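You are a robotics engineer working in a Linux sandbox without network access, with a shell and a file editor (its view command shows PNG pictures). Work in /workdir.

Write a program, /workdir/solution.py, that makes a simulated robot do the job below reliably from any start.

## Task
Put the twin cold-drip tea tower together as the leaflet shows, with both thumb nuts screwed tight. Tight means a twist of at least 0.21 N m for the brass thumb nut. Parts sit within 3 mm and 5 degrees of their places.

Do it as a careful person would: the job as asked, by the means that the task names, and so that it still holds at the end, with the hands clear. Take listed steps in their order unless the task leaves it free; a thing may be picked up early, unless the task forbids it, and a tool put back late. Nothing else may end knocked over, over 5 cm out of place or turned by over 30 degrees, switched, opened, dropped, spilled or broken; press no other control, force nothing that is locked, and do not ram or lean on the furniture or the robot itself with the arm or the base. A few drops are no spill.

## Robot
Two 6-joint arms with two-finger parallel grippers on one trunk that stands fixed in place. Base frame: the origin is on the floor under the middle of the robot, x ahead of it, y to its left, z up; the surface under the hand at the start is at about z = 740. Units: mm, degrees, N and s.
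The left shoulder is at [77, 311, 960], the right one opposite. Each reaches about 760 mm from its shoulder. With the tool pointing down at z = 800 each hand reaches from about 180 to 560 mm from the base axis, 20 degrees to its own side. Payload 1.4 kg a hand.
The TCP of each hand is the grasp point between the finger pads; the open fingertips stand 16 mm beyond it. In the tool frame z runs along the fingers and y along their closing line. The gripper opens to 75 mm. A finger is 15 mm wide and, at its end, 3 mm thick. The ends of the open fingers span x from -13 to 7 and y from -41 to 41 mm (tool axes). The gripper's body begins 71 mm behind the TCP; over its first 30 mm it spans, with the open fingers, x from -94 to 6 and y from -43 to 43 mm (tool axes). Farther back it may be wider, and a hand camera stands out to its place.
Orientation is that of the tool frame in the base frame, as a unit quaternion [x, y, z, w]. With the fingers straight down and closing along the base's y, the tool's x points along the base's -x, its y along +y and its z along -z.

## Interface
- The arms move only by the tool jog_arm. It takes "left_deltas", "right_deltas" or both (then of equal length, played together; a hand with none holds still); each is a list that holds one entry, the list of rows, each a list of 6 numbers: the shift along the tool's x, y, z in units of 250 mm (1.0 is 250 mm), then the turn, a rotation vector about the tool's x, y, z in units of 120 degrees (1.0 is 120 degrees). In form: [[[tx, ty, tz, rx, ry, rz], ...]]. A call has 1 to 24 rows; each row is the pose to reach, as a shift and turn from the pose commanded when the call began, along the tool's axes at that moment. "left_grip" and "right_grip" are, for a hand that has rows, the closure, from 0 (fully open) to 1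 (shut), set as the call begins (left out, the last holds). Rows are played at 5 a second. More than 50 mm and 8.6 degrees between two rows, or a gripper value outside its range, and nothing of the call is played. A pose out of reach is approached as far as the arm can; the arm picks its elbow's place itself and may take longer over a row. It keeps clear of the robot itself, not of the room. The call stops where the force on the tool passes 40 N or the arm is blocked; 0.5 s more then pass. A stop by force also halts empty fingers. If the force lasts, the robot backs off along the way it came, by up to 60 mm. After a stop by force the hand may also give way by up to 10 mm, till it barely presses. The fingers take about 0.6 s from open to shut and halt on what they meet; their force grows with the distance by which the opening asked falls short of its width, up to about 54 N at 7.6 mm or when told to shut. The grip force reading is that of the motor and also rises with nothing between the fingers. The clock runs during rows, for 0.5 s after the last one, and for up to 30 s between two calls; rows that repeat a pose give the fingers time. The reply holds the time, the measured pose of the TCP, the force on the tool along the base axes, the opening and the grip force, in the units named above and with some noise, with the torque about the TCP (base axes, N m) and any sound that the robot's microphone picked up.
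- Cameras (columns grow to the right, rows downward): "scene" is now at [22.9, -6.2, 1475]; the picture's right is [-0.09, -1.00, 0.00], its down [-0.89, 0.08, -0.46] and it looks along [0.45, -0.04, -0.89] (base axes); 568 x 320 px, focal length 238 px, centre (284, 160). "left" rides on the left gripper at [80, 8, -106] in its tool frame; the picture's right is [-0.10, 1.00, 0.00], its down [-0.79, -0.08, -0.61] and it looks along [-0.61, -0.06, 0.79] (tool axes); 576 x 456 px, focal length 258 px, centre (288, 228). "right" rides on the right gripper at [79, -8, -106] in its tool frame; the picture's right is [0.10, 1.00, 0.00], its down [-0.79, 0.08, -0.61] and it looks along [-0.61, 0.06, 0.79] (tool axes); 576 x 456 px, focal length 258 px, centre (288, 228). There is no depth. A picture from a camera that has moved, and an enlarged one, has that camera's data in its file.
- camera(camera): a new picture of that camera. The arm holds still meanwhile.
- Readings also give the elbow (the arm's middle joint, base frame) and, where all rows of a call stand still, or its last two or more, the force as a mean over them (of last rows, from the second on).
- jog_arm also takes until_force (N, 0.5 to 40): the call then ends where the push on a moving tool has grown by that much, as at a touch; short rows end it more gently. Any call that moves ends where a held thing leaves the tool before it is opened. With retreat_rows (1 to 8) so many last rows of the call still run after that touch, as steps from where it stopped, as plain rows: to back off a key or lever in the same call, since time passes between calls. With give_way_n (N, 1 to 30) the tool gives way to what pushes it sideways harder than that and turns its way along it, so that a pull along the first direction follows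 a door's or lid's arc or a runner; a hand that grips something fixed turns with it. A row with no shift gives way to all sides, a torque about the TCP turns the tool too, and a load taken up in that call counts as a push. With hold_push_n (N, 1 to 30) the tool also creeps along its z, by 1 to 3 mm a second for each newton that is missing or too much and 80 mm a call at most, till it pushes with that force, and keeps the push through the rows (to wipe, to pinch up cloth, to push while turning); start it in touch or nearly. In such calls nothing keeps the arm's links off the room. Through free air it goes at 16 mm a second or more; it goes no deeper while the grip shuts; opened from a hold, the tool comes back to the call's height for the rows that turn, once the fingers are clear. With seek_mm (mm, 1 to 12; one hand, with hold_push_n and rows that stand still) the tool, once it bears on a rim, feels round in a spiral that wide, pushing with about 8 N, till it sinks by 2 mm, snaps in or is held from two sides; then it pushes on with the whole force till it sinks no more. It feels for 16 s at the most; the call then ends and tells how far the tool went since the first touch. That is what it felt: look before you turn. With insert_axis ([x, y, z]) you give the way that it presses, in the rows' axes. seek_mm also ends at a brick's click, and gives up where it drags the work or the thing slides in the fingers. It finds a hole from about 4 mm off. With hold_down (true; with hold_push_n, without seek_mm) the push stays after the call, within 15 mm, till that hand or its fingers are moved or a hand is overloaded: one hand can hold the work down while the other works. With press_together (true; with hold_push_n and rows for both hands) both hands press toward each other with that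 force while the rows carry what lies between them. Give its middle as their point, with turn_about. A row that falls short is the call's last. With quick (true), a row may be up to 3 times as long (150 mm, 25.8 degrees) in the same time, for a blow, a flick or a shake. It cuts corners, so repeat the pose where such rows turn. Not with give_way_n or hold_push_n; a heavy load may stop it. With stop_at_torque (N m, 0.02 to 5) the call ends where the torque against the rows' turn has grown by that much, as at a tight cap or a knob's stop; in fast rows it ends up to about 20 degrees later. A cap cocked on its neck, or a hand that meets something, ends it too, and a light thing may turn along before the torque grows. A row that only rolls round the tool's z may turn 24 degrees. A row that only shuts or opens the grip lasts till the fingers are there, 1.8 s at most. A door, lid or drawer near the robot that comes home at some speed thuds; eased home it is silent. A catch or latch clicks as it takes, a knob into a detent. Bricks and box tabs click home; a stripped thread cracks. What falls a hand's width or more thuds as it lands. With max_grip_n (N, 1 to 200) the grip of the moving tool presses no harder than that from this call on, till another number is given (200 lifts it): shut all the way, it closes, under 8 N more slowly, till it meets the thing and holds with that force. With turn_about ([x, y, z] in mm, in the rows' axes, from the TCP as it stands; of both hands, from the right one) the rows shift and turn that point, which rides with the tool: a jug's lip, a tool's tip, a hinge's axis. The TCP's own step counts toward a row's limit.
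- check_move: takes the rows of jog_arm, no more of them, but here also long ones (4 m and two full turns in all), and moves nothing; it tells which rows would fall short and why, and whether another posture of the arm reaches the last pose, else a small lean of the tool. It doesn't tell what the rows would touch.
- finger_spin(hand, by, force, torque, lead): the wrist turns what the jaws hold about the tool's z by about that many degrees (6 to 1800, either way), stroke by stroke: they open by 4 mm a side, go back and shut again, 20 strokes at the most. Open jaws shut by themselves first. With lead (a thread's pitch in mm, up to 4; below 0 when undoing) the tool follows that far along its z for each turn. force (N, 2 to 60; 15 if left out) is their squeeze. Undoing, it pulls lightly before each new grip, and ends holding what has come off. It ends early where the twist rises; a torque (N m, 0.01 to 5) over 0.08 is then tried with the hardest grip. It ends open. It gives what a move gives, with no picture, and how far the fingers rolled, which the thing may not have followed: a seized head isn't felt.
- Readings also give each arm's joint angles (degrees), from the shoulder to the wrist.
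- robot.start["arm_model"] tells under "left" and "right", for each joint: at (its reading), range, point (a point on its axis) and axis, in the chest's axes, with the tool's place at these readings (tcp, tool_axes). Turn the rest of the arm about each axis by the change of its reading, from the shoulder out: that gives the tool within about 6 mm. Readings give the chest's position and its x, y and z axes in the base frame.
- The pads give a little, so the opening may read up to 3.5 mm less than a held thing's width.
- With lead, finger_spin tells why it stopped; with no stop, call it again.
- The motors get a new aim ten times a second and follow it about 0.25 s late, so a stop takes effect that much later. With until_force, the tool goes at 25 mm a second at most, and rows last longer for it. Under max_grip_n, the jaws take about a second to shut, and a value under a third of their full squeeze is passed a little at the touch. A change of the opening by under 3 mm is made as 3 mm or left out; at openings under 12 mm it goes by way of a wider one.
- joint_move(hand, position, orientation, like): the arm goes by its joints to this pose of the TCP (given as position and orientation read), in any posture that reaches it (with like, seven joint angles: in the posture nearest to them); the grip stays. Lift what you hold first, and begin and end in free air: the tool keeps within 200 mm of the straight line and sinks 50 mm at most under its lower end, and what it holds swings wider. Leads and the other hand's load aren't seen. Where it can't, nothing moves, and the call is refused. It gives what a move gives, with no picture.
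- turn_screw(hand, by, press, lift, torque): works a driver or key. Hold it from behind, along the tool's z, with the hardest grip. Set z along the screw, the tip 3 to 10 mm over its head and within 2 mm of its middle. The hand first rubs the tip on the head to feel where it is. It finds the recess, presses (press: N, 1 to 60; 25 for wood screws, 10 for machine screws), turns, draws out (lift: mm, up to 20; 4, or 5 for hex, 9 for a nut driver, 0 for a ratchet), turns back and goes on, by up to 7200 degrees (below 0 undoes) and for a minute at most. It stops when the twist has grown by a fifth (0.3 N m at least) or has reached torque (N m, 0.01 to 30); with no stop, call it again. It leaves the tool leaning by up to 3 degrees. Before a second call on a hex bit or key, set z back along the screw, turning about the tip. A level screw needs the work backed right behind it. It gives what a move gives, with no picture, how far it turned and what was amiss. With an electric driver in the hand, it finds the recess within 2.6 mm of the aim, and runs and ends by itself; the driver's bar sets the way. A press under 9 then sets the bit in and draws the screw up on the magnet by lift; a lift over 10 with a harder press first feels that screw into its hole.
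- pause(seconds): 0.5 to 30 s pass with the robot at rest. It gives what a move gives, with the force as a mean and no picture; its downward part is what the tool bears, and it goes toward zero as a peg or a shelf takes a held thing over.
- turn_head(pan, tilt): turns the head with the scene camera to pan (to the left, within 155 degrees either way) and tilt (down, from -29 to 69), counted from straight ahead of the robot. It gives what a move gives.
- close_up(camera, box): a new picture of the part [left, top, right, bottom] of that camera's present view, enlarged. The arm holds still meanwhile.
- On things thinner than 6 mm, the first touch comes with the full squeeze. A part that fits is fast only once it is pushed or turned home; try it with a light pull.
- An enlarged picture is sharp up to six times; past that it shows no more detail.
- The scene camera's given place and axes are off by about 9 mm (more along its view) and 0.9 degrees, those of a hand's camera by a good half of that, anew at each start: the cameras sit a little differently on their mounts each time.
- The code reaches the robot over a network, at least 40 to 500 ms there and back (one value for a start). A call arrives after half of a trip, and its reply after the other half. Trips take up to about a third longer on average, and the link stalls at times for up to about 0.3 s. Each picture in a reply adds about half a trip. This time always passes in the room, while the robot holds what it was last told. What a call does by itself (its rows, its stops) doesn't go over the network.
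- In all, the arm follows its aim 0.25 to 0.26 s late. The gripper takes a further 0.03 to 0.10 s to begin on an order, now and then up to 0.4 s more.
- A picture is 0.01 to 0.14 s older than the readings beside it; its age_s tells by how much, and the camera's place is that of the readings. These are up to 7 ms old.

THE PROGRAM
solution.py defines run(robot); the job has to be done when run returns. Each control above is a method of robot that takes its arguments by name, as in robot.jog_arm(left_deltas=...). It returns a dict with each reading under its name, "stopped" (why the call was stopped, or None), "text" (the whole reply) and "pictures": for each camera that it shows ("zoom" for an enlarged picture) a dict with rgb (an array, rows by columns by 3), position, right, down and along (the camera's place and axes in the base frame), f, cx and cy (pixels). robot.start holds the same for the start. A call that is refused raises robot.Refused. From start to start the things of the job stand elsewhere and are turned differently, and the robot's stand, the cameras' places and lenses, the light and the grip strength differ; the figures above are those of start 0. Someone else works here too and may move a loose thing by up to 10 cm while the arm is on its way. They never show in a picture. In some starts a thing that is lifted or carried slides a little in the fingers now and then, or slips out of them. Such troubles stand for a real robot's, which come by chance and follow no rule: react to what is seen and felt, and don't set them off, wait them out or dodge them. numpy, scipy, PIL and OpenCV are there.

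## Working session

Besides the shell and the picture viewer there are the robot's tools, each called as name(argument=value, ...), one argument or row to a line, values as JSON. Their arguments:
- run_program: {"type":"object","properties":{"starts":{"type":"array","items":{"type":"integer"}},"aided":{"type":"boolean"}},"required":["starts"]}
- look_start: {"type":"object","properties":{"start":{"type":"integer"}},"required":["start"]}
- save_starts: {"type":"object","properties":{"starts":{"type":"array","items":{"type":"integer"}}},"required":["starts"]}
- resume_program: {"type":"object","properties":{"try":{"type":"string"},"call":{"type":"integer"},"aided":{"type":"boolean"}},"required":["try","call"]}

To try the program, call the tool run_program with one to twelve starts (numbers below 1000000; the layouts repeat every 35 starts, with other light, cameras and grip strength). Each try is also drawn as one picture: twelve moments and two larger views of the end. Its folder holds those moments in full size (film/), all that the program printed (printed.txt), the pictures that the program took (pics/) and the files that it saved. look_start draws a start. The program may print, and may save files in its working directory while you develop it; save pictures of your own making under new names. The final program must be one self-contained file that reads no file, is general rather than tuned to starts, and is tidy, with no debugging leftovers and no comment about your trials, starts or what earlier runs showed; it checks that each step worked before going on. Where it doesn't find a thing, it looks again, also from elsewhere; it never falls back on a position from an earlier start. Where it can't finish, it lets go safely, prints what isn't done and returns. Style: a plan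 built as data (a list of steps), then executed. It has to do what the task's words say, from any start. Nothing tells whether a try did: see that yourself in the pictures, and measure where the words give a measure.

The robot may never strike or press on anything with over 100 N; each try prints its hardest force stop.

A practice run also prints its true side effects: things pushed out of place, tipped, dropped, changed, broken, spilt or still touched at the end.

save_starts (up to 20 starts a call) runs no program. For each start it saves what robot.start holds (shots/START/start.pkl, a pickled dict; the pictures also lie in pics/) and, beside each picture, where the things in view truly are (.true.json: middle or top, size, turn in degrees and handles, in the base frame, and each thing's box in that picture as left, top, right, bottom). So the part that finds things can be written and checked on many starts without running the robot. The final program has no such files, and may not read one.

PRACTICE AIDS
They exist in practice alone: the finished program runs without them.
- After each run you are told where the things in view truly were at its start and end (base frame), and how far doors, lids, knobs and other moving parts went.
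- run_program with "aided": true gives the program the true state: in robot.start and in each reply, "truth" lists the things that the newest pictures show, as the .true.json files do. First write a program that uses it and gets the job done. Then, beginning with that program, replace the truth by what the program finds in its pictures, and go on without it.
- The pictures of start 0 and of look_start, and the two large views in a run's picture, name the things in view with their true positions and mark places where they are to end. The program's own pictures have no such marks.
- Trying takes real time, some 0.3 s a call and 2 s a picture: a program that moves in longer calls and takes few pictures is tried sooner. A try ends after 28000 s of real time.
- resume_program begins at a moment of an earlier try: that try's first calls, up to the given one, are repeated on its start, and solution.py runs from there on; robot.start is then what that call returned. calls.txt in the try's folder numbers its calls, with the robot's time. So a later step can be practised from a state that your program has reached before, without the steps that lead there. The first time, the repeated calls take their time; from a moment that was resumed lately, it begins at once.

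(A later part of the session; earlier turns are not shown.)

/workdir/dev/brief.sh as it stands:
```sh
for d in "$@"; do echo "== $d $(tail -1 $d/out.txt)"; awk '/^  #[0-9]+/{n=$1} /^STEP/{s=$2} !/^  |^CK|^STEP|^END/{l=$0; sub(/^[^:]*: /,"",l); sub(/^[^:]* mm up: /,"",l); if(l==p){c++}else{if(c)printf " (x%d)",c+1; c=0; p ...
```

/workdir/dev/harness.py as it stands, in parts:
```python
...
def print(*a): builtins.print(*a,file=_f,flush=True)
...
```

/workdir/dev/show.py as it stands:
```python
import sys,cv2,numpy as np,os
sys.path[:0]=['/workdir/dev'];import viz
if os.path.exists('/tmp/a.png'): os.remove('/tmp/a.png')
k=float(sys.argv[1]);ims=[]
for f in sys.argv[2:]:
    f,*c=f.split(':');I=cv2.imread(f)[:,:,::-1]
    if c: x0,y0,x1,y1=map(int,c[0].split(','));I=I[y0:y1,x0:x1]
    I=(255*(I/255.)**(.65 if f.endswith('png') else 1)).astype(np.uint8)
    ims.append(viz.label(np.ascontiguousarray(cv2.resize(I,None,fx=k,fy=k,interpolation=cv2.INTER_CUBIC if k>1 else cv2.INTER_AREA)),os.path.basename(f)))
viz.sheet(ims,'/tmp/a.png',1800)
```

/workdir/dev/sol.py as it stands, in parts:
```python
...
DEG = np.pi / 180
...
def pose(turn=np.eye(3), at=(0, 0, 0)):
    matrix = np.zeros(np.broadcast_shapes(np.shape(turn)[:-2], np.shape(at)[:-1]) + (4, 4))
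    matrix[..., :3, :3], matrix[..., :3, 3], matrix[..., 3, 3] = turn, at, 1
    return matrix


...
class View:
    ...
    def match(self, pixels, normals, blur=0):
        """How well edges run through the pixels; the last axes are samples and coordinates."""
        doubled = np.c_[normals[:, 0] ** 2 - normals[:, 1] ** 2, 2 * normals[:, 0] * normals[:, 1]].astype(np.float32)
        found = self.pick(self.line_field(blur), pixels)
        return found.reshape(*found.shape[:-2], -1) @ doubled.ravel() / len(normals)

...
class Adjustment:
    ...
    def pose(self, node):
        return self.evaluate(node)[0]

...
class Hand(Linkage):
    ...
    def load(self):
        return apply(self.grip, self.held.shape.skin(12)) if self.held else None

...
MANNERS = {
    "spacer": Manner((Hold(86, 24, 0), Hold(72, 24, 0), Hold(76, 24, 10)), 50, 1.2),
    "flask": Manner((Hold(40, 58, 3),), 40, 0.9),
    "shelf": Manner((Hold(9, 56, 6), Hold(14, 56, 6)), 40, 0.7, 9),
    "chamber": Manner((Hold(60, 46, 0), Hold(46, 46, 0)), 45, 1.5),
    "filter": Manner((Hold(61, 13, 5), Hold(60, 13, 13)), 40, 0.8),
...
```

```bash
cd /workdir; cat > dev/t_lift2.py <<'E'
import sys;sys.path[:0]=['dev']
from off import *
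import pickle,re,glob,collections
S=collections.defaultdict(list)
for d in sys.argv[1:]:
    L=open(d+'/out.txt').read().split('\n');log=pickle.load(open(d+'/log.pkl','rb'))
    kind=None;hand=None
    for l in L:
        if l.startswith('STEP'): kind=l.split(': ')[1].split()[0]
        m=re.match(r'  #(\d+) grasp (\w+)',l)
        if m: hand=m.group(2)
        m=re.match(r'  #(\d+) shut',l)
        if m and kind in MANNERS:
            n=int(m.group(1));a=log[n][2];b=log[n+1][2]
            if log[n+1][0]!='jog_arm' or b[hand+'_width']<5 or abs(b[hand+'_width']-a[hand+'_width'])>3: continue
            P=lambda r:pose(Rotation.from_quat(r[hand+'_orientation']).as_matrix(),r[hand+'_position'])
            S[kind].append((MANNERS[kind].lift-(P(b)[2,3]-P(a)[2,3]),d[-3:],n))
for k,v in S.items():
    v.sort();x=np.array([a[0] for a in v]);print(k,len(x),np.percentile(x,[0,10,50,90]).round(1),[(round(a,1),b,c) for a,b,c in v[-5:]])
E
OPENBLAS_NUM_THREADS=1 python3 dev/t_lift2.py runs/030_* runs/033_*; grep -n "" runs/033_start203/out.txt | awk '/STEP 6/{p=1} p' | grep -v locate | head -70 | cut -c1-200
```

```text
spacer 86 [2.  3.2 5.1 8.4] [(np.float64(10.2), '188', 131), (np.float64(10.5), '190', 135), (np.float64(11.5), '207', 90), (np.float64(12.8), '153', 436), (np.float64(13.1), '175', 71)]
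flask 50 [ 2.3  4.2 10.3 19. ] [(np.float64(19.2), '176', 203), (np.float64(20.5), '141', 213), (np.float64(21.8), '163', 217), (np.float64(23.7), '167', 174), (np.float64(24.3), '166', 189)]
shelf 54 [ 3.1  4.2  7.7 18.9] [(np.float64(20.1), '181', 506), (np.float64(20.3), '176', 265), (np.float64(20.9), '181', 235), (np.float64(22.0), '141', 245), (np.float64(22.9), '179', 506)]
chamber 46 [ 3.3  4.9 10.8 16.4] [(np.float64(16.5), '169', 306), (np.float64(17.4), '175', 380), (np.float64(17.4), '164', 331), (np.float64(17.6), '180', 293), (np.float64(18.2), '175', 426)]
filter 38 [1.8 2.5 4.4 9.2] [(np.float64(9.2), '163', 370), (np.float64(9.3), '161', 366), (np.float64(9.5), '167', 315), (np.float64(9.8), '176', 389), (np.float64(11.7), '175', 536)]
nut 32 [3.8 4.8 6.4 9.5] [(np.float64(9.4), '180', 567), (np.float64(9.5), '163', 588), (np.float64(9.5), '176', 589), (np.float64(9.7), '207', 606), (np.float64(12.7), '176', 622)]
tank 32 [ 2.7  5.  12.3 16.2] [(np.float64(15.9), '207', 802), (np.float64(16.2), '190', 743), (np.float64(17.4), '163', 783), (np.float64(18.1), '163', 840), (np.float64(20.0), '166', 815)]
lid 33 [ 0.2  1.4  5.9 10.8] [(np.float64(10.6), '163', 1037), (np.float64(10.9), '167', 851), (np.float64(13.0), '180', 860), (np.float64(14.1), '161', 803), (np.float64(14.2), '167', 810)]
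needle 31 [ 3.6  4.1  5.5 27.2] [(np.float64(11.5), '207', 952), (np.float64(27.2), '180', 906), (np.float64(38.4), '190', 945), (np.float64(40.8), '166', 997), (np.float64(47.0), '208', 903)]
219:STEP 6 fit part: shelf at 0 mm along, 122 mm up
220:  #247 grasp right 4.48 8.72 [336.11 340.19 760.12] [14 56 6] 60.00 [-126.2 0 17] [472.58 34.81 862]
223:  #253 confirm sh:0.95/205 | sh:0.87/257
224:  #253 confirmed [2.62 -1.75 -3.89 -0.9 -0.7 0.35]
225:  #257 at grasp [-1.72 -1.65 -0.71 -0.27 -0.38 -0.06]
226:  #258 shut [-1.93 -2.01 -0.3 0.06 -0.28 0.03] 55.10
227:  #260 tower 2 0.84 183 [-0.45 1.06 0 0 0 0.24]
230:  #263 sight sh:0.88/200 TW:0.82/218 | sh:0.80/96 TW:0.85/125
231:  #263 doubt [0.68 0.27 0.41] grip change [1.1 -1.63 1.31 -0.87 0.42 -0.02]
234:  #271 sight sh:0.82/199 TW:0.83/217 | sh:0.73/98 TW:0.80/123
235:  #271 doubt [0.65 0.26 0.4] grip change [0.56 -0.57 -1.25 -0.16 -0.13 0.41]
236:  #271 hover 5.72 7.01 [4.1 3.39 148.71 -0.27 -0.15 -0.3]
239:  #275 sight sh:0.89/200 TW:0.83/213 | sh:0.70/94 TW:0.85/73
240:  #275 doubt [0.68 0.27 0.42] grip change [-0.74 -0.42 1.06 -0.15 0.1 -0.03]
241:  #275 hover 0.66 8.19 [-0.07 0.26 150.02 -0.08 -0.09 -0.2]
242:  #276 lower 135.00 139.50 height 138.85 [-1.23 1.56 138.56 0.29 0.15 -0.14] [1.3 -1.2 0.9]
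245:  #278 sight sh:0.92/199 TW:0.81/211 | sh:0.82/100 TW:0.88/43
246:  #278 doubt [0.68 0.46 0.52] grip change [1.07 0.68 -1.26 0.19 0.3 -0.15]
247:  #278 entered? [1.38 140.08] 142.00
250:  #282 sight sh:0.92/199 TW:0.82/218 | sh:0.72/123 TW:0.81/59
251:  #282 doubt [0.62 0.26 0.4] grip change [-1.25 -0.25 0.74 -0.23 1.73 0.11]
252:fit part: shelf at 0 mm along, 122 mm up: something is in the right hand's way
253:   STOP 287 jog_arm stopped in row 7 (right hand): the held thing left the tool; the commanded pose is now the measured one
254:   TEXT 287 ['stopped in row 7 (right hand): the held thing left the tool; the commanded pose is now the measured one']
255:fit part: shelf at 0 mm along, 122 mm up: stopped in row 7 (right hand): the held thing left the tool; the commanded pose is now the measured one
256:  #300 tower 2 0.27 499 [0 0 0 0 0 0]
257:  #300 tower 12 0.48 468 [-30.84 47.69 0 0 0 21.34]
258:  #300 tower 50 0.63 468 [-28.71 44.81 0 0 0 21.59]
259:  #300 searching {'shelf': 1} [354.09 165.17 775]
260:  #302 lead shelf [246.31 314.47 785.94] 7.03 [0.58 0.99 54] 1.06
261:  #302 searching {'shelf': 1} [472.75 34.8 883]
262:  #304 searching {'shelf': 1} [226.08 -463.3 755]
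263:  #307 lead shelf [126.68 -418.43 751] 9.73 [0.51 0.5 134] 0.72
264:  #307 lead shelf [127.37 -488 755.3] 10.11 [0.5 0.46 136] 0.65
265:  #307 searching {'shelf': 1} [211.32 -249.67 755]
266:  #309 found shelf [127.52 -174.79 755.1] 10.24 [0.93 1.14 67] 2.26
267:  #310 grasp left -12.81 0.50 [247.85 350.96 756.62] [14 56 6] 40.00 [83.86 0 18.6] [524.35 47.83 862]
270:  #313 confirm sh:0.93/209 | sh:0.89/139
271:  #313 confirmed [-1.64 0.2 -1.94 -0.4 -0.04 0.12]
272:  #317 at grasp [0.71 0.65 -0.3 -0.22 0.22 0.2]
273:  #318 shut [-0.31 1.38 -0.99 -0.07 0.23 0.02] 55.40
274:  #320 tower 2 0.66 429 [0.27 -0.33 0 0 0 0.35]
277:  #324 sight sh:0.91/179 TW:0.81/200 | sh:0.88/108 TW:0.00/0
278:  #324 doubt [0.82 0.9 0.75] grip change [0.41 -0.92 1.82 -0.29 0.06 -0.06]
281:  #332 sight sh:0.92/180 TW:0.81/197 | sh:0.86/110 TW:0.00/0
282:  #332 doubt [0.82 0.91 0.75] grip change [-0.57 -0.47 -0.24 -0.17 -0.07 -0.1]
283:  #332 hover 3.19 4.93 [-0.33 -3.05 146.53 -0.84 0.21 -0.06]
286:  #340 sight sh:0.91/180 TW:0.84/185 | sh:0.87/111 TW:0.00/0
287:  #340 doubt [0.82 0.9 0.75] grip change [0.21 -0.01 0.08 -0.06 -0.12 -0.06]
288:  #340 hover 2.01 9.31 [-0.79 -1.72 151.22 -0.19 0.04 0.07]
291:  #348 sight sh:0.92/180 TW:0.82/197 | sh:0.87/111 TW:0.00/0
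292:  #348 doubt [0.82 0.89 0.75] grip change [0.14 0.01 -0.09 -0.04 -0.01 0.03]
293:  #348 hover 1.85 5.67 [-0.33 -1.55 147.13 -0.47 0.27 0.14]
294:  #349 lower 135.00 139.50 height 147.78 [0.24 -1.44 146.88 0.92 -0.46 0.07] [3.1 0.9 3.8]
295:  #351 lower 135.00 139.50 height 145.86 [1.42 0.24 143.57 0.59 -1.17 -0.04] [3.1 0.5 1.8]
296:  #353 lower 135.00 139.50 height 132.78 [-2.05 1.69 132.62 -0.37 0.08 0.79] [13.4 -0.8 1.5]
299:  #355 sight sh:0.89/180 TW:0.80/223 | sh:0.88/111 TW:0.83/25
300:  #355 doubt [0.67 0.79 0.64] grip change [0.37 0.14 0.93 -0.09 -0.03 0.11]
301:  #355 entered? [2 132.02] 142.00
302:  #355 home? 2.00 132.02
303:  #356 lower 117.02 126.02 height 118.72 [0.44 1.1 117.92 -0.63 -0.41 0.26] [3.5 -0.6 -0.3]
304:  #357 lower 67.02 76.02 height 68.79 [2.63 -0.02 68.43 -0.19 -0.19 0.02] [3.7 0 0.1]
305:  #358 lower 17.02 26.02 height 21.65 [0.3 2.35 21.33 -0.31 -0.16 0.12] [-0.9 -1.1 0.1]
306:  #359 lower 0 3.50 height 19.38 [1.48 2.28 17.66 0.62 -0.88 -0.13] [2.5 0.1 4.3]
307:  #361 lower 0 3.50 height 19.19 [1.65 2.5 17.63 0.49 -0.8 -0] [-0.5 0.3 4.4]
308:  #363 lower 0 3.50 height 21.45 [2.07 2.05 19.17 0.69 -1.17 -0.09] [-9.3 -0.4 3.4]
311:  #365 sight sh:0.92/178 TW:0.66/530 | sh:0.85/100 TW:0.77/99
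312:  #365 doubt [0.48 0.69 0.5] grip change [-0.3 0.09 -1.02 0.29 0.11 0.1]
313:  #365 home? 1.10 23.26
314:  #366 lower 8.26 17.26 height 25.03 [1.22 0.49 22.46 0.66 -1.31 -0.16] [-6.2 0.6 1.3]
```

```bash
cd /workdir; cat > dev/t_calls.py <<'E'
import sys;sys.path[:0]=['dev']
from off import *
import pickle
d,a,b,hand=sys.argv[1],int(sys.argv[2]),int(sys.argv[3]),sys.argv[4]
log=pickle.load(open(d+'/log.pkl','rb'))
P=lambda r:pose(Rotation.from_quat(r[hand+'_orientation']).as_matrix(),r[hand+'_position'])
T0=None
for n in range(a,b+1):
    name,kw,r=log[n]
    if hand+'_position' not in r or name=='close_up': continue
    T=P(r);T0=T if T0 is None else T0
    rows=kw.get(hand+'_deltas')
    print(n,name,len(rows[0]) if rows is not None else '-',kw.get(hand+'_grip',''),T[:3,3].round(1),(Rotation.from_matrix(T[:3,:3]@T0[:3,:3].T).as_rotvec()/DEG).round(1),r[hand+'_contact_force'],r[hand+'_width'],(r.get('stopped') or '')[:50])
E
OPENBLAS_NUM_THREADS=1 python3 dev/t_calls.py runs/033_start203 258 292 right; awk -F'[# ]' '$2>=258 && $2<=300' runs/033_start203/truth.txt | head -40; grep -n "" runs/033_start203/out.txt | sed -n 243,252p
```

```text
258 jog_arm 1 1.0 [348.  217.5 770.8] [0. 0. 0.] [-1.5, -1.5, 1.1] 55.1 
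259 jog_arm 6  [342.8 209.  791.6] [-2.5  1.6 -0.1] [1.8, 1.0, -2.4] 55.1 
261 jog_arm 21  [ 449.8  -86.5 1021.5] [ -1.6   1.4 -14.4] [2.4, 2.4, -1.3] 55.1 
264 jog_arm 9  [ 445.2  -89.2 1018.3] [ -1.1   1.1 -15.6] [0.5, -1.4, 0.5] 55.1 
265 jog_arm 9  [ 445.8  -88.8 1018. ] [ -1.1   0.4 -15.1] [7.4, 0.5, 2.4] 55.1 
266 jog_arm 9  [ 446.   -88.  1018.7] [ -0.8   0.6 -15.4] [0.4, -1.1, -0.1] 55.1 
267 jog_arm 9  [ 446.   -87.5 1021.6] [ -0.8   0.6 -15.4] [6.7, -0.6, 3.2] 55.1 
268 jog_arm 9  [ 445.6  -87.8 1020.4] [ -1.    0.4 -15.3] [-2.7, -1.3, -1.2] 55.1 
269 jog_arm 9  [ 447.6  -89.2 1020.5] [ -0.8   0.1 -15.2] [0.0, -0.2, 0.7] 55.1 
272 jog_arm 9  [ 446.4  -86.2 1022.2] [ -0.7  -0.  -14.9] [-0.8, -0.6, 0.1] 55.1 
273 jog_arm 9  [ 445.8  -84.7 1021.6] [ -0.7  -0.2 -15. ] [0.1, -1.1, -0.1] 55.1 
276 jog_arm 10  [ 447.3  -84.  1009.6] [ -0.5  -0.6 -15. ] [1.3, -1.2, 0.9] 55.1 
279 jog_arm 4  [ 447.4  -84.5 1013.3] [ -0.5  -0.4 -15.2] [-1.2, -0.4, -1.8] 55.1 
280 jog_arm 3  [ 447.1  -84.  1018.3] [ -0.6  -0.2 -15.1] [-1.2, -0.7, -2.7] 55.1 
283 jog_arm 9  [ 448.8  -83.1 1024.5] [  1.9  -1.3 -14.6] [0.6, -0.1, 0.3] 55.1 
284 jog_arm 9  [ 448.4  -82.  1023.6] [  2.3  -1.3 -14.5] [0.3, 0.6, 0.4] 55.4 
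285 jog_arm 9  [ 449.7  -82.2 1024.9] [  2.   -1.4 -14.3] [-4.7, 1.3, -1.8] 55.4 
286 jog_arm 1 1.0 [ 449.5  -81.9 1025. ] [  2.   -1.4 -14.3] [-0.6, 1.3, 1.0] 55.4 
287 jog_arm 22  [ 398.9   45.3 1136.6] [ 22.7 -18.3  13.8] [0.2, 0.6, 0.5] 0.0 stopped in row 7 (right hand): the held thing left
288 jog_arm 1 1.0 [ 398.9   45.3 1136.7] [ 22.7 -18.3  13.8] [-0.2, 0.6, -0.3] 0.0 
289 joint_move -  [ 398.9   45.3 1136.7] [ 22.7 -18.3  13.8] [-0.6, -0.3, 0.4] 0.0 
290 jog_arm 24  [ 133.6 -552.2 1014.7] [   3.9   57.6 -143.9] [2.3, -4.2, 4.0] 0.0 
291 jog_arm 5  [  26.  -499.  1014.9] [-11.  -79.4 156.5] [0.8, -1.6, 1.1] 0.0 
#258 walnut shelf [350.0, 340.0, 758.0] -93.0 0
#259 walnut shelf [345.0, 331.0, 772.0] -93.0 3
#261 walnut shelf [482.0, 33.0, 1012.0] -108.0 1
#264 walnut shelf [481.0, 27.0, 1011.0] -109.0 1
#265 walnut shelf [480.0, 29.0, 1011.0] -109.0 0
#266 walnut shelf [481.0, 28.0, 1012.0] -109.0 0
#267 walnut shelf [481.0, 29.0, 1014.0] -109.0 0
#268 walnut shelf [481.0, 29.0, 1013.0] -109.0 0
#269 walnut shelf [483.0, 28.0, 1014.0] -109.0 0
#272 walnut shelf [481.0, 31.0, 1015.0] -109.0 1
#273 walnut shelf [481.0, 32.0, 1015.0] -109.0 1
#276 walnut shelf [482.0, 33.0, 1004.0] -109.0 1
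#276 bamboo spacer [446.0, -73.0, 812.0] -153.0 0
#279 walnut shelf [482.0, 33.0, 1005.0] -109.0 1
#280 walnut shelf [482.0, 33.0, 1008.0] -109.0 2
#283 walnut shelf [483.0, 34.0, 1007.0] -109.0 6
#284 walnut shelf [482.0, 34.0, 1003.0] -109.0 8
#285 walnut shelf [483.0, 35.0, 1001.0] -109.0 9
#287 slate tower base [535.0, 46.0, 872.0] 94.0 0
#287 walnut shelf [447.0, 82.0, 852.0] -137.0 9
#287 bamboo spacer [542.0, -66.0, 812.0] -137.0 0
#287 glass flask [539.0, 1.0, 796.0] -134.0 0
#287 bamboo spacer [529.0, 158.0, 812.0] -86.0 0
#287 glass flask [531.0, 90.0, 796.0] 79.0 0
#288 walnut shelf [259.0, 346.0, 758.0] -94.0 0
#288 bamboo spacer [449.0, 425.0, 798.0] -87.0 0
243:  #278    locate shelf 2 [0.82 0.94] [100 199]
244:  #278    locate shelf 7 [0.83 0.94] [100 199]
245:  #278 sight sh:0.92/199 TW:0.81/211 | sh:0.82/100 TW:0.88/43
246:  #278 doubt [0.68 0.46 0.52] grip change [1.07 0.68 -1.26 0.19 0.3 -0.15]
247:  #278 entered? [1.38 140.08] 142.00
248:  #282    locate shelf 2 [0.78 0.94] [119 199]
249:  #282    locate shelf 7 [0.84 0.94] [116 199]
250:  #282 sight sh:0.92/199 TW:0.82/218 | sh:0.72/123 TW:0.81/59
251:  #282 doubt [0.62 0.26 0.4] grip change [-1.25 -0.25 0.74 -0.23 1.73 0.11]
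252:fit part: shelf at 0 mm along, 122 mm up: something is in the right hand's way
```

```bash
cd /workdir; for d in runs/033_*; do awk -v d=${d: -3} '/^STEP/{k=$5;s=$2} / lower /{l=$0} /entered\?/{gsub(/[\[\]]/,"");n[k]++; if($4>$5-2.5||$3>7) print d,"s"s,k,$1,"aside",$3,"over mouth",$4-$5}' $d/out.txt; done; echo; for d in runs/033_*; do awk '/^STEP/{k=$5;s=$2} /entered\?/{gsub(/[\[\]]/,""); if(k=="shelf") printf "%.1f ",$4-$5}' $d/out.txt; done; echo; bash dev/brief.sh runs/033_start175
```

```text
175 s6 shelf #261 aside 5.66 over mouth 4.1
175 s6 shelf #294 aside 4.12 over mouth 2.99
175 s13 shelf #763 aside 2.44 over mouth 1.9
175 s13 shelf #796 aside 3.92 over mouth 1.4
175 s13 shelf #831 aside 2.84 over mouth -1.37
175 s13 shelf #866 aside 2.78 over mouth 1.53
175 s13 shelf #891 aside 2.41 over mouth 0.58
175 s13 shelf #916 aside 2.3 over mouth 0.86
175 s13 shelf #969 aside 2.97 over mouth 1.38
175 s13 shelf #1003 aside 2.24 over mouth 1.14
175 s13 shelf #1034 aside 2.64 over mouth 0.21
175 s13 shelf #1066 aside 1.84 over mouth 2.18
175 s13 shelf #1101 aside 2.52 over mouth 0.35
175 s13 shelf #1126 aside 1.66 over mouth 1.17
175 s13 shelf #1180 aside 3.17 over mouth 1.76
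175 s13 shelf #1199 aside 1.89 over mouth 2.11
175 s13 shelf #1228 aside 1.28 over mouth 1.57
175 s13 shelf #1245 aside 2.76 over mouth 0.56
175 s13 shelf #1265 aside 1.93 over mouth 0.71
175 s13 shelf #1296 aside 2.44 over mouth 1.5
175 s13 shelf #1364 aside 2.32 over mouth 0.37
175 s13 shelf #1397 aside 1.24 over mouth 2.03
175 s13 shelf #1424 aside 1.2 over mouth 1.39
175 s13 shelf #1443 aside 1.93 over mouth 1.55
175 s13 shelf #1471 aside 2.63 over mouth 1.05
177 s2 spacer #96 aside 0.43 over mouth -2.17
179 s4 flask #215 aside 6.53 over mouth 7.16
179 s4 flask #249 aside 9.31 over mouth 7.46
179 s4 flask #279 aside 7.88 over mouth 7.35
179 s4 flask #313 aside 4.29 over mouth 8.8
179 s4 flask #346 aside 9.23 over mouth 8.27
179 s4 flask #379 aside 8.07 over mouth 7.57
180 s5 flask #213 aside 3.77 over mouth -2.37
203 s6 shelf #278 aside 1.38 over mouth -1.92

4.1 3.0 -6.0 1.9 1.4 -1.4 1.5 0.6 0.9 1.4 1.1 0.2 2.2 0.4 1.2 1.8 2.1 1.6 0.6 0.7 1.5 0.4 2.0 1.4 1.6 1.1 -7.0 -8.1 -7.1 -5.1 -5.2 -6.9 -5.9 -5.8 -5.3 -10.4 -4.8 -8.0 -5.6 -6.7 -5.1 -1.9 -10.0 -6.4 -6.6 -6.6 -4.6 
== runs/033_start175 END [#1872 t4272 real7008 cpu463 314MB]
  s8 #382 stopped in row 6 (right hand): the held thing left the tool; the commanded pose is now the measured one
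  s13 #664 stopped in row 5 (left hand): the held thing left the tool; the commanded pose is now the measured one
  s13 #678 the tank is not where it was
  s13 #916 the shelf does not enter (x3)
  s13 #1528 the shelf is not seated
  s16 #1718 the nut is not tight (x2)
  s16 #1813 the nut does not go down its thread
  s16 #1847 the nut is not to be seen on its rod (x3)
  s16 #1871 Traceback (most recent call last):
  s16 #1871 dev budget over
  s16 #1871 
```

```bash
cd /workdir; awk '/STEP 13/{p=1} p' runs/033_start175/out.txt | grep -v -E "locate|doubt|searching" | head -75 | cut -c1-180; awk -F'[# ]' '$2>=650 && $2<=800' runs/033_start175/truth.txt | grep -v "spacer\|flask\|filter\|chamber" | awk 'NR<14 || NR%5==0' | head -40
```

```text
STEP 13 fit part: shelf at 0 mm along, 234 mm up
  #655 grasp left -6.11 2.40 [222.74 268.5 756.46] [14 56 6] 0.00 [-80 0 20] [395 475 740]
  #658 confirm sh:0.95/47 | sh:0.94/114
  #658 confirmed [1.15 -1.98 -2.81 -1.33 0.11 -0.15]
  #663 at grasp [-0.04 -0.23 0.21 -0.16 0.21 0.29]
  #664 shut [-0.32 -0.55 0.32 0 0.06 0.45] 55.10
   STOP 665 jog_arm stopped in row 5 (left hand): the held thing left the tool; the commanded pose is now the measured one
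   TEXT 665 ['stopped in row 5 (left hand): the held thing left the tool; the commanded pose is now the measured one']
fit part: shelf at 0 mm along, 234 mm up: stopped in row 5 (left hand): the held thing left the tool; the commanded pose is now the measured one
  #675 tower 2 0.80 704 [-0.27 -0.18 0 0 0 -0]
  #675 found shelf [220.83 267.9 763.34] 1.36 [0.95 0.93 117] 1.88
  #675 blocker tank [332.05 -350.26 777.91] 4.25
  #675 grasp right 21.33 11.50 [370.72 -358.04 754.25] [76 56 0] 50.00 [0 0 76] [595 -275 740]
  #678 confirm ta:0.39/277 | ta:0.50/175
fit part: shelf at 0 mm along, 234 mm up: the tank is not where it was
  #685 tower 2 0.80 704 [-0.3 -0.19 0 0 0 0.01]
  #685 lead tank [334.42 -351.86 774.9] 64.83 [0.53 0.76 103] 1.05
  #685 lead tank [319.15 -357.3 769.37] 92.44 [0.56 0.71 100] 1.02
  #685 lead tank [334.87 -351.99 774.35] 62.32 [0.51 0.76 102] 1.02
  #685 lead tank [315.63 -353.05 776.3] 52.91 [0.55 0.59 111] 0.89
  #688 found tank [335.22 -352.18 770.59] 92.35 [0.65 0.96 227] 1.35
  #690 grasp right -7.40 1.20 [220.69 267.93 757.35] [14 56 6] 40.00 [-124.86 0 18.6] [270 -150 740]
  #694 confirm sh:0.95/104 | sh:0.91/240
  #694 confirmed [2.16 -1.54 -2.53 -1.3 0.19 -0.1]
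  #698 at grasp [-0.18 -0.13 -0.25 0.07 -0.12 0.35]
  #699 shut [-0.88 -0.61 0.23 0.04 -0.14 0.27] 55.10
  #709 put down [-0.31 -1.87 1.46 -0.25 -0.02 -0.16]
  #712 grasp left 20.79 7.32 [271.87 -150.31 740] [14 56 6] 36.00 [3.53 -0 18.85] [433.29 2.72 974]
  #719 confirm sh:0.95/140 | sh:0.90/141
  #719 confirmed [-0.82 0.85 4.59 0.13 0.6 -0.29]
  #726 at grasp [0.01 0.3 -0.6 0.06 0.17 0.15]
  #727 shut [-1.31 0.41 -0.07 -0.11 -0.08 -0.05] 54.80
  #729 tower 2 0.79 212 [-1.68 -1.21 0 0 0 -0.14]
  #732 sight sh:0.87/134 TW:0.74/513 | sh:0.78/148 TW:0.00/0
  #740 sight sh:0.86/134 TW:0.75/482 | sh:0.72/149 TW:0.00/0
  #740 hover 1.04 6.97 [-0.44 -0.84 36.95 -0.03 -0.01 -0.06]
  #748 sight sh:0.87/134 TW:0.75/480 | sh:0.74/149 TW:0.00/0
  #748 hover 1.25 9.85 [0.5 -0.81 39.62 0.04 -0.12 0.17]
  #756 sight sh:0.84/134 TW:0.76/478 | sh:0.77/148 TW:0.00/0
  #756 hover 0.89 10.74 [0.62 0.17 40.25 0.24 0.25 0.24]
  #757 lower 23.00 27.50 height 34.05 [-0.82 0.52 31.54 0.22 1.28 0.25] [-0.5 1.4 -1.1]
  #759 lower 23.00 27.50 height 34.79 [-2 1.93 31.67 -0.26 1.59 0.13] [2 -1.3 3.8]
  #761 lower 23.00 27.50 height 35.93 [-2.77 -0.25 32.19 -0.14 1.91 0.28] [6.5 -4.5 6.4]
  #763 sight sh:0.89/123 TW:0.77/445 | sh:0.73/150 TW:0.00/0
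  #763 entered? [2.44 31.9] 30.00
  #767 sight sh:0.89/132 TW:0.75/488 | sh:0.73/149 TW:0.00/0
  #775 sight sh:0.85/129 TW:0.76/493 | sh:0.76/149 TW:0.00/0
  #775 hover 2.97 11.05 [-0.68 -2.87 40.94 -0.19 -0.06 0.01]
  #782 sight sh:0.86/129 TW:0.76/475 | sh:0.74/150 TW:0.00/0
  #782 hover 1.39 9.87 [0.39 -1.26 39.7 0.23 0.09 -0.04]
  #789 sight sh:0.87/128 TW:0.76/462 | sh:0.76/149 TW:0.00/0
  #789 hover 0.65 7.79 [0.26 0.28 37.68 0.13 0.06 0.16]
  #790 lower 23.00 27.50 height 33.03 [-0.15 -0.2 31.09 0.15 0.99 0.15] [2.7 -1.8 2.4]
  #792 lower 23.00 27.50 height 33.70 [-2.54 -0.62 31.01 -0.16 1.37 0.1] [3.4 -2.1 2.6]
  #794 lower 23.00 27.50 height 34.16 [-3.2 -0.68 31.11 -0.07 1.56 0.15] [2.4 -1.9 1.8]
  #796 sight sh:0.87/128 TW:0.76/435 | sh:0.74/150 TW:0.00/0
  #796 entered? [3.92 31.4] 30.00
  #800 sight sh:0.86/125 TW:0.76/486 | sh:0.77/149 TW:0.00/0
  #808 sight sh:0.88/129 TW:0.77/503 | sh:0.76/149 TW:0.00/0
  #808 hover 2.29 9.42 [-0.22 -2.1 39.25 0.07 -0.09 -0.09]
  #816 sight sh:0.88/127 TW:0.76/496 | sh:0.77/149 TW:0.00/0
  #816 hover 0.93 9.29 [0.38 -0.52 39.12 0.06 -0.09 0.17]
  #824 sight sh:0.87/129 TW:0.77/498 | sh:0.74/149 TW:0.00/0
  #824 hover 2.48 8.82 [0.32 -2.04 38.44 0.13 -0.19 0.22]
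  #825 lower 23.00 27.50 height 32.32 [-0.25 -0.77 30.56 -0.03 0.9 0.27] [3.7 -1.8 4.3]
  #827 lower 23.00 27.50 height 32.23 [-1.1 2.32 30.83 -0.2 0.72 0.09] [2.6 -1.8 2.6]
  #829 lower 23.00 27.50 height 29.36 [-2.49 1.07 27.46 -0.53 0.97 0.17] [2.4 -0.8 1.1]
  #831 sight sh:0.87/115 TW:0.77/446 | sh:0.78/150 TW:0.00/0
  #831 entered? [2.84 28.63] 30.00
  #835 sight sh:0.86/123 TW:0.76/480 | sh:0.77/150 TW:0.00/0
  #843 sight sh:0.87/124 TW:0.77/494 | sh:0.78/149 TW:0.00/0
  #843 hover 1.56 8.54 [-0.37 -1.5 38.52 -0.19 -0.01 0.01]
  #851 sight sh:0.88/125 TW:0.76/495 | sh:0.79/149 TW:0.00/0
  #851 hover 2.29 9.50 [-0.23 -2.18 39.21 0.14 -0.15 0.05]
  #859 sight sh:0.86/124 TW:0.76/486 | sh:0.77/149 TW:0.00/0
#665 walnut shelf [233.0, 265.0, 758.0] -85.0 0
#700 walnut shelf [229.0, 258.0, 780.0] -85.0 2
#701 walnut shelf [295.0, -50.0, 1246.0] -69.0 62
#702 walnut shelf [276.0, -158.0, 771.0] -91.0 4
#702 blue water tank [354.0, 273.0, 786.0] 174.0 0
#703 slate tower base [440.0, -2.0, 872.0] -40.0 0
#705 walnut shelf [272.0, -158.0, 748.0] -91.0 1
#706 walnut shelf [275.0, -155.0, 750.0] -91.0 1
#707 walnut shelf [276.0, -154.0, 753.0] -91.0 0
#709 walnut shelf [277.0, -153.0, 746.0] -91.0 0
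#727 walnut shelf [278.0, -154.0, 746.0] -90.0 0
#728 walnut shelf [275.0, -148.0, 772.0] -90.0 2
#729 walnut shelf [275.0, -148.0, 773.0] -90.0 2
#729 drip needle [526.0, 247.0, 790.0] -82.0 0
#736 walnut shelf [438.0, -1.0, 1016.0] -40.0 0
#743 walnut shelf [438.0, -2.0, 1017.0] -39.0 1
#753 walnut shelf [437.0, -1.0, 1019.0] -39.0 0
#759 walnut shelf [438.0, -4.0, 1010.0] -39.0 1
#768 walnut shelf [436.0, -2.0, 1017.0] -40.0 0
#786 walnut shelf [435.0, -4.0, 1018.0] -39.0 1
#793 walnut shelf [436.0, -6.0, 1011.0] -40.0 1
```

```bash
cd /workdir; grep -E "#(756|789|824) doubt" runs/033_start175/out.txt; awk -F'[# ]' '$2>=740 && $2<=1530' runs/033_start175/truth.txt | grep -E "base|shelf" | awk '{printf "%s %s %s %s %s %s; ",$1,substr($3,1,2),$(NF-4),$(NF-3),$(NF-2),$(NF-1)}' | cut -c1-1800; python3 dev/show.py 1 runs/033_start175/v/0789_sight.jpg
```

```text
  #756 doubt [0.73 0.88 0.84] grip change [0.2 0.06 -0.32 0.01 -0.09 -0.19]
  #789 doubt [0.71 0.83 0.81] grip change [0.23 -0.14 0.1 0.04 -0.04 -0.03]
  #824 doubt [0.71 0.84 0.81] grip change [-0.16 -0.05 0.32 0.02 -0.07 0]
#741 sh [437.0, -1.0, 1018.0] -39.0; #742 sh [439.0, -1.0, 1019.0] -40.0; #743 sh [438.0, -2.0, 1017.0] -39.0; #744 sh [437.0, -1.0, 1017.0] -39.0; #746 sh [437.0, -2.0, 1019.0] -39.0; #749 sh [437.0, -2.0, 1018.0] -39.0; #750 sh [437.0, -2.0, 1016.0] -39.0; #753 sh [437.0, -1.0, 1019.0] -39.0; #754 sh [436.0, -2.0, 1018.0] -39.0; #754 sh [440.0, -2.0, 868.0] -40.0; #757 sh [437.0, -3.0, 1010.0] -39.0; #758 sh [437.0, -3.0, 1012.0] -39.0; #759 sh [438.0, -4.0, 1010.0] -39.0; #760 sh [436.0, -3.0, 1013.0] -39.0; #761 sh [438.0, -5.0, 1010.0] -39.0; #764 sh [437.0, -3.0, 1015.0] -39.0; #765 sh [436.0, -3.0, 1025.0] -39.0; #768 sh [436.0, -2.0, 1017.0] -40.0; #773 sh [438.0, -2.0, 1019.0] -40.0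; #776 sh [436.0, -3.0, 1017.0] -39.0; #779 sh [437.0, -2.0, 1017.0] -40.0; #783 sh [436.0, -3.0, 1019.0] -40.0; #786 sh [435.0, -4.0, 1018.0] -39.0; #787 sh [435.0, -4.0, 1016.0] -39.0; #790 sh [435.0, -4.0, 1010.0] -39.0; #791 sh [436.0, -4.0, 1011.0] -40.0; #792 sh [437.0, -6.0, 1010.0] -40.0; #793 sh [436.0, -6.0, 1011.0] -40.0; #794 sh [437.0, -7.0, 1010.0] -40.0; #797 sh [436.0, -4.0, 1014.0] -39.0; #798 sh [437.0, -4.0, 1023.0] -39.0; #801 sh [438.0, 0.0, 1016.0] -40.0; #802 to [440.0, -2.0, 872.0] -40.0; #803 sh [438.0, 0.0, 1017.0] -40.0; #804 sh [438.0, 1.0, 1017.0] -40.0; #806 sh [439.0, 0.0, 1018.0] -40.0; #810 sh [437.0, 0.0, 1017.0] -40.0; #812 sh [438.0, -1.0, 1020.0] -39.0; #813 sh [438.0, -2.0, 1018.0] -40.0; #814 sh [438.0, -1.0, 1018.0] -39.0; #817 sh [438.0, -1.0, 1017.0] -40.0; #818 sh [439.0, -1.0, 1018.0] -40.0; #825 sh [438.0, -1.0, 1010.0] -39.0; #826 sh [436.0, -1.0, 1012.0] -39.0; #828 sh [439.0, -2.0, 1009.0] -39.0; #829 sh [439.0, -2.0, 1007.0] -39.0; #832 sh [438.0, -4.0, 1013.0] -40.0; #833 sh [437.0, -3.0, 1021.0] -40.0; #836 sh [436.0, 0.0, 1016.0] -4
```

View /tmp/a.png

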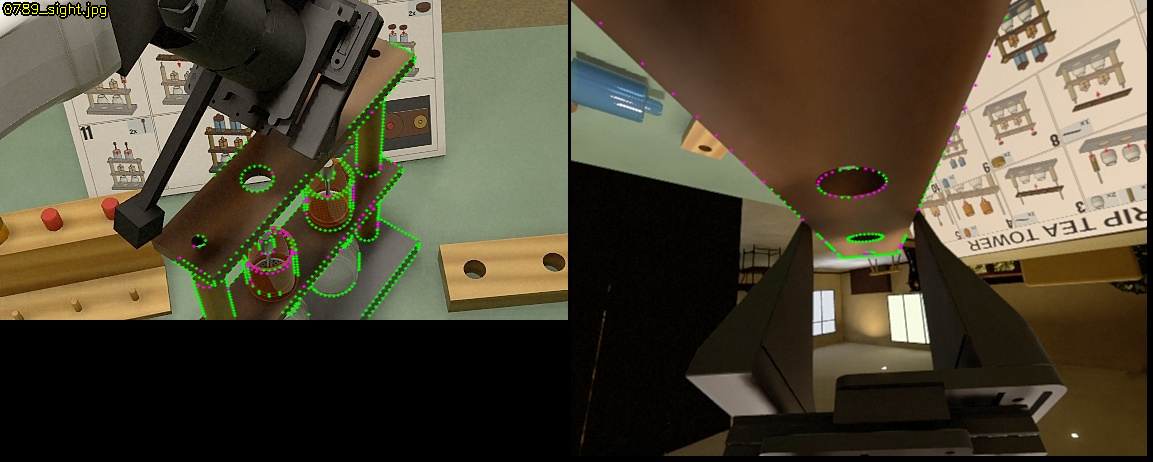

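```bash
cd /workdir; cat src/65_calibration.py; sed -n 1,45p runs/033_start175/out.txt | grep -v locate | cut -c1-260
```

```text
# ---------------------------------------------------------------------------- taking stock

UNSURVEYED = Thing(Shape().box(*FIELD, (TABLE, TABLE + 100)), np.eye(4))


def viewpoints(rig, hand, target, distances, margin, count=2500):
    """Postures with room around them from which a hand's camera has the target just above the fingers."""
    forward = unit(rig.random.normal(size=(count, 3)))
    forward[:, 2] = -np.abs(forward[:, 2])
    right = unit(np.cross(forward, rig.random.normal(size=(count, 3))))
    places = target - forward * rig.random.uniform(*distances, (count, 1))
    cameras = pose(np.stack([right, np.cross(forward, right), forward], -1), places) @ spin(0, -12 * DEG)
    q = hand.angles_for(cameras @ inverse(hand.mount @ hand.eye_error))
    q = q[leeway(q) > 6]
    return q[rig.room(hand, q, hand.width, rig.obstacles(hand), hand.load(), margin) >= margin - 0.1]


def tour(q, count, start):
    """Some of the postures that differ most from each other, in a short order."""
    chosen = [q[np.linalg.norm(q - q.mean(0), axis=1).argmax()]]
    while len(chosen) < count:
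        chosen.append(q[np.linalg.norm((q[:, None] - chosen) / q.std(0) ** 0.5, axis=2).min(1).argmax()])
    for _ in range(count):
        start = chosen.pop(np.abs(chosen - start).max(1).argmin())
        yield start


def calibrate(rig, base, overview):
    """Finds the errors of the joints and of the three cameras from many views of the tower's base."""
    fit = Fit(rig, {base: 25}, calibrated=False)
    fit.spot(overview, base)
    for hand in rig.hands:
        postures = viewpoints(rig, hand, apply(base.T, (0, 0, 90)), (240, 450), 50, 9000)
        if len(postures) < 12:
            raise Trouble(f"the {hand.name} hand cannot look at the base")
        seen = 0
        for q in tour(postures, 9, hand.aim):
            rig.travel(hand, q, margin=45)
            view = rig.look(hand, base.corners(), 45)
            seen += fit.spot(view, base, least=0.45).used
            view.forget()
        rig.travel(hand, PARKED, margin=45)
        if seen < 6:
            raise Trouble(f"the {hand.name} hand's camera could not be calibrated")
    if not fit.spot(rig.look(None, base.corners()), base, least=0.5).used:
        raise Trouble("the base has not stayed in its place")
    fit.polish(2)
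    TRACE(fit, "calibration")
    fit.adopt()
    fit.commit()


def tower_corners(rig):
    return np.vstack([thing.corners() for thing in rig.tower()])


def follow_tower(rig, view):
    """Checks in a view from the head that the tower has not moved, and finds it again if it has."""
    outcomes = []
    for reach in (2, 12, 50, 50):
        fit = Fit(rig, {rig.base: reach})
        fit.random = rig.random
        sighting = fit.spot_tower(view, least=0.45)
        NOTE("tower", reach, sighting.quality, sighting.count, twist_of(inverse(rig.base.T) @ fit.pose(fit.anchor(rig.base))))
        outcomes.append((sighting.quality - 0.05 * (reach > 2), fit, sighting.used))
        if sighting.quality > 0.62 or reach == 2 and sighting.count < 150:
            break
    _, fit, seen = max(outcomes, key=lambda outcome: outcome[0])
    ends = [(side * ROD_X, 0, 0) for side in SIDES]
    if np.abs(apply(fit.pose(fit.anchor(rig.base)), ends) - apply(rig.base.T, ends)).max() > 2:
        fit.commit()
    return seen or len(outcomes) == 1


def lacking(rig):
    kinds = [thing.kind for thing in rig.things]
    return {kind: count - kinds.count(kind) for kind, count in STOCK.items() if kinds.count(kind) < count}


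def forget(rig, part):
    """Gives a part up as lost; it may now lie anyhow."""
    rig.things.remove(part)
    rig.leads.append((part.kind, part.centre()))
    rig.lost.add(part.kind)


def caddy_of(rig):
    return next((thing for thing in rig.things if thing.kind == "caddy"), None)


def in_caddy(caddy, thing):
    return caddy is not None and any(kind == thing.kind and np.linalg.norm(apply(caddy.T, at) - thing.T[:3, 3]) < 12 for kind, *at in CADDY_PLACES)


def gather(rig, view, region=FIELD, hints=()):
    """Adds those of the lacking things that a view shows: on the table, in the caddy or at a hinted pose."""
    region = np.clip(region, rig.map.extent[:, :1], rig.map.extent[:, 1:])
    for kind in STOCK:
        caddy = caddy_of(rig)
        guesses = [(k, caddy.T @ shift(*at)) for k, *at in CADDY_PLACES if caddy] + list(hints)
        for thing in [Thing(SHAPES[k], T, k) for k, T in guesses if k == kind]:
            if kind in lacking(rig) and not overlaps(thing, [t for t in rig.things if t.kind == kind]):
                fit = Fit(rig, {thing: 3})
                sighting = fit.spot(view, thing, least=0.68)
                fit.commit()
                if sighting.used and sighting.count > 25 and standing(thing.T):
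                    rig.things.append(thing)
                    NOTE("guessed", kind, thing.centre(), sighting.quality, sighting.count)
        while kind in lacking(rig) and find(rig, view, kind, lacking(rig)[kind], region):
            if kind == "caddy":
                rig.things += [Thing(SHAPES[k], caddy_of(rig).T @ shift(*at), k) for k, *at in rig.caddy_load]


def patches_to_search(rig):
    """Patches of points all over the table, first those of which the head saw least."""
    patches = []
    for x, y in itertools.product((230, 440, 650), (-480, -240, 0, 240, 480)):
        patch = np.array(list(itertools.product(np.arange(x - 80, x + 110, 20), np.arange(y - 120, y + 130, 20), [TABLE + 15])), float)
        unseen = rig.map.unseen(patch, rig.things)
        urgency = unseen.mean() - 0.0016 * np.hypot(x - 230, (y + 350) / 3) + 0.03 * rig.random.normal()
        patches.append((urgency, np.vstack([patch[unseen], patch[::3]])))
    return [patch for _, patch in sorted(patches, key=lambda entry: -entry[0])]


def around(point, distance):
    return point + distance * np.vstack([np.eye(3), -np.eye(3)])


def look_closely(rig, points, half_width, steepness=0.4):
    """A view from a free hand that shows as many of the points as can be, in a list that is empty if neither can look."""
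    target = (points.min(0) + points.max(0)) / 2
    for hand in sorted(rig.hands, key=lambda h: -h.side * target[1]):
        q = viewpoints(rig, hand, target, (2 * half_width + 60, 2 * half_width + 160), 35)[:120]
        if len(q) and not hand.held:
            eyes = (hand.true_frames(q)[:, 6] @ hand.mount)[:, :3, 3]
            things = planes_of(t for t in rig.things + [DECK] if np.linalg.norm(t.centre() - target) > 30)
            merits = [steepness * unit(eye - target)[2] - hidden(points, eye, things).mean() for eye in eyes]
            rig.travel(rig.other(hand), PARKED)
            rig.travel(hand, q[np.argmax(merits + 0.04 * rig.random.normal(size=len(q)))], FULL_WIDTH)
            return [rig.look(hand, around(target, half_width))]
    return []


def take_stock(rig, hints=()):
    """Checks all that is known from above, and looks for what is lacking, from close by if need be."""
    for hand in rig.hands:
        rig.travel(hand, PARKED)
    view, caddy = overhead(rig), caddy_of(rig)
    rig.map = TableMap(rig, view)
    if not follow_tower(rig, view):
        raise Trouble("the tower is not to be seen")
    for thing in [thing for thing in rig.loose() if not in_caddy(caddy, thing)]:
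        fit = Fit(rig, {thing: 1.5})
        sighting = fit.spot(view, thing, least=0.5)
        if not sighting.used and sighting.count > 25:
            NOTE("gone", thing.kind, thing.centre(), sighting.quality, sighting.count)
            load = [t for t in rig.loose() if thing is caddy and in_caddy(caddy, t)]
            if thing is caddy:
                rig.caddy_load = [(t.kind, *apply(inverse(caddy.T), t.T[:3, 3])) for t in load]
            rig.things = [t for t in rig.things if t not in load + [thing]]
    gather(rig, view, hints=hints)
    rig.map.look_past(thing for thing in rig.loose() if thing.kind not in BULKY and not in_caddy(caddy_of(rig), thing))
    rig.fences = [UNSURVEYED]
    try:
        leads, rig.leads = rig.leads + [(kind, apply(T, SHAPES[kind].centre())) for kind, T in hints], []
        searches = [({kind}, around(place + 15 * UP, 25)) for kind, place in leads[:8]]
        for kinds, points in searches + [(set(STOCK) - {"leaflet", "rack"}, patch) for patch in patches_to_search(rig)]:
            if kinds & set(lacking(rig)):
                NOTE("searching", str(lacking(rig)), points.mean(0))
                for view in look_closely(rig, points, 150):
                    gather(rig, view, points.mean(0)[:2, None] + (-200, 200), hints)
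        rig.lost |= set(lacking(rig))
        for hand in rig.hands:
            rig.travel(hand, PARKED)
    finally:
        rig.fences = []


def survey(rig, _):
    """Parks the arms high above whatever stands on the table, calibrates them, and finds all things."""
    rig.things, rig.base, rig.map, rig.leads, rig.caddy_load = [], None, None, [], CADDY_PLACES
    for hand in rig.hands:
        if np.abs(hand.aim - PARKED).max() > 5 * DEG:
            lifted = np.maximum(hand.q - np.array([0, 22, 0, 0, 0, 0]) * DEG, LIMITS[0])
            rig.swing(hand, [lifted, np.r_[min(lifted[0], -35 * DEG), lifted[1:]], PARKED], FULL_WIDTH)
    rig.turn_head(-5 + rig.variety * rig.random.normal(), 59)
    view = overhead(rig)
    find(rig, view, "leaflet", 1, calibrated=False)
    for base in find(rig, view, "base", 1, calibrated=False):
        base.T, rig.fences = base.T @ spin(2, np.pi * (base.T[0, 0] > 0)), [UNSURVEYED]
        try:
            calibrate(rig, base, view)
        except Trouble:
            for hand in rig.hands:
                rig.travel(hand, PARKED, margin=45)
            raise
        rig.things, rig.base, base.seat = [base], base, np.eye(4)
        return take_stock(rig)
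    raise Trouble("the base is not to be seen")
STEP 0 survey: table
  #12 found leaflet [709.52 40.04 872.5] 0.00 [0.92 1.12 87] 1.87
  #12 found base [434.86 0.3 872] 0.00 [0.85 0.73 408] 1.58
  #54 calibration ba:0.85/408 | ba:0.82/406 | ba:0.80/398 | ba:0.79/444 | ba:0.80/407 | ba:0.78/369 | ba:0.82/340 | ba:0.74/380 | ba:0.75/399 | ba:0.84/385 | ba:0.78/357 | ba:0.72/381 | ba:0.77/357 | ba:0.77/401 | ba:0.75/394 | ba:0.75/354 | ba:0.80/409 | ba:0
  #60 tower 2 0.87 408 [0.07 -0.18 0 0 0 0.01]
  #60 found leaflet [704.94 43.2 872.5] 0.00 [0.92 1.09 87] 1.87
  #60 found caddy [481.85 278.92 780] 0.00 [0.67 0.93 267] 1.60
  #60 found rack [463.21 -294.31 754] 0.00 [0.85 1.25 156] 1.80
  #60 found shelf [222.89 268.44 762.46] 1.49 [0.92 0.97 123] 1.87
  #60 found shelf [313.04 277.25 761.32] 0.94 [0.89 0.97 182] 1.84
  #60 found tank [644.37 -360.62 787.32] 0.66 [0.59 0.97 89] 1.54
  #60 found tank [332.05 -350.26 777.91] 59.05 [0.52 0.78 101] 1.26
  #60 found chamber [490.06 -508.29 776.81] 0.39 [0.61 0.95 70] 1.56
  #60 found chamber [662.51 -452.39 775.79] 0.21 [0.66 0.8 66] 1.46
  #60 found lid [267.85 -443.41 749.59] 0.07 [0.93 1.03 49] 1.88
  #60 found lid [246.09 -353.75 749.53] 0.09 [0.89 1.04 51] 1.84
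  #60 found filter [260.8 -203.94 773.31] 0.54 [0.88 0.82 56] 1.70
  #60 found filter [357.73 -230.63 773.29] 1.45 [0.74 0.79 57] 1.53
  #60 found flask [243.08 -68.59 779.67] 0.69 [0.75 0.82 54] 1.57
  #60 found flask [373.58 -523.7 779.57] 0.26 [0.76 0.78 56] 1.54
CK done 0 [#60 t124 real229 cpu36 219MB]
STEP 1 bring forward: table
CK done 1 [#60 t124 real247 cpu41 219MB]
STEP 2 fit part: spacer at -112 mm along, 22 mm up
  #60 grasp right 12.18 4.97 [465.47 185.47 748] [86 24 0] 60.00 [0 0 86] [520.8 -67.34 762]
  #64 confirm sp:0.77/149 | sp:0.86/103
  #64 confirmed [-0.67 0.36 0.11 -0.71 0.02 0]
  #70 at grasp [-0.91 -2.03 0.21 0.07 -0.23 -0.29]
  #71 shut [-1.57 -1.51 0 0.11 0.01 0.25] 22.20
  #73 tower 2 0.86 187 [-0.01 0.03 0 0 0 -0.05]
  #76 sight sp:0.89/101 TW:0.00/8 | sp:0.94/49 TW:0.92/63
  #76 doubt [1.07 1.06] grip change [-1.42 -0.42 -1.7 0.05 -2.88 -0.08]
  #82 sight sp:0.91/98 TW:0.00/10 | sp:0.96/51 TW:0.95/58
  #82 doubt [1.09 1.09] grip change [0.05 0.16 0.53 -0.07 0.2 0.11]
  #82 hover 1.18 6.27 [0 1.18 248.27 -0 0.15 -0.28]
  #83 lower 235.00 239.50 height 237.33 [-0.29 0.17 237.33 -0.35 0.27 -0.24] [2.6 1.9 1]
  #85 sight sp:0.91/98 TW:0.00/8 | sp:0.96/51 TW:0.96/53
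```

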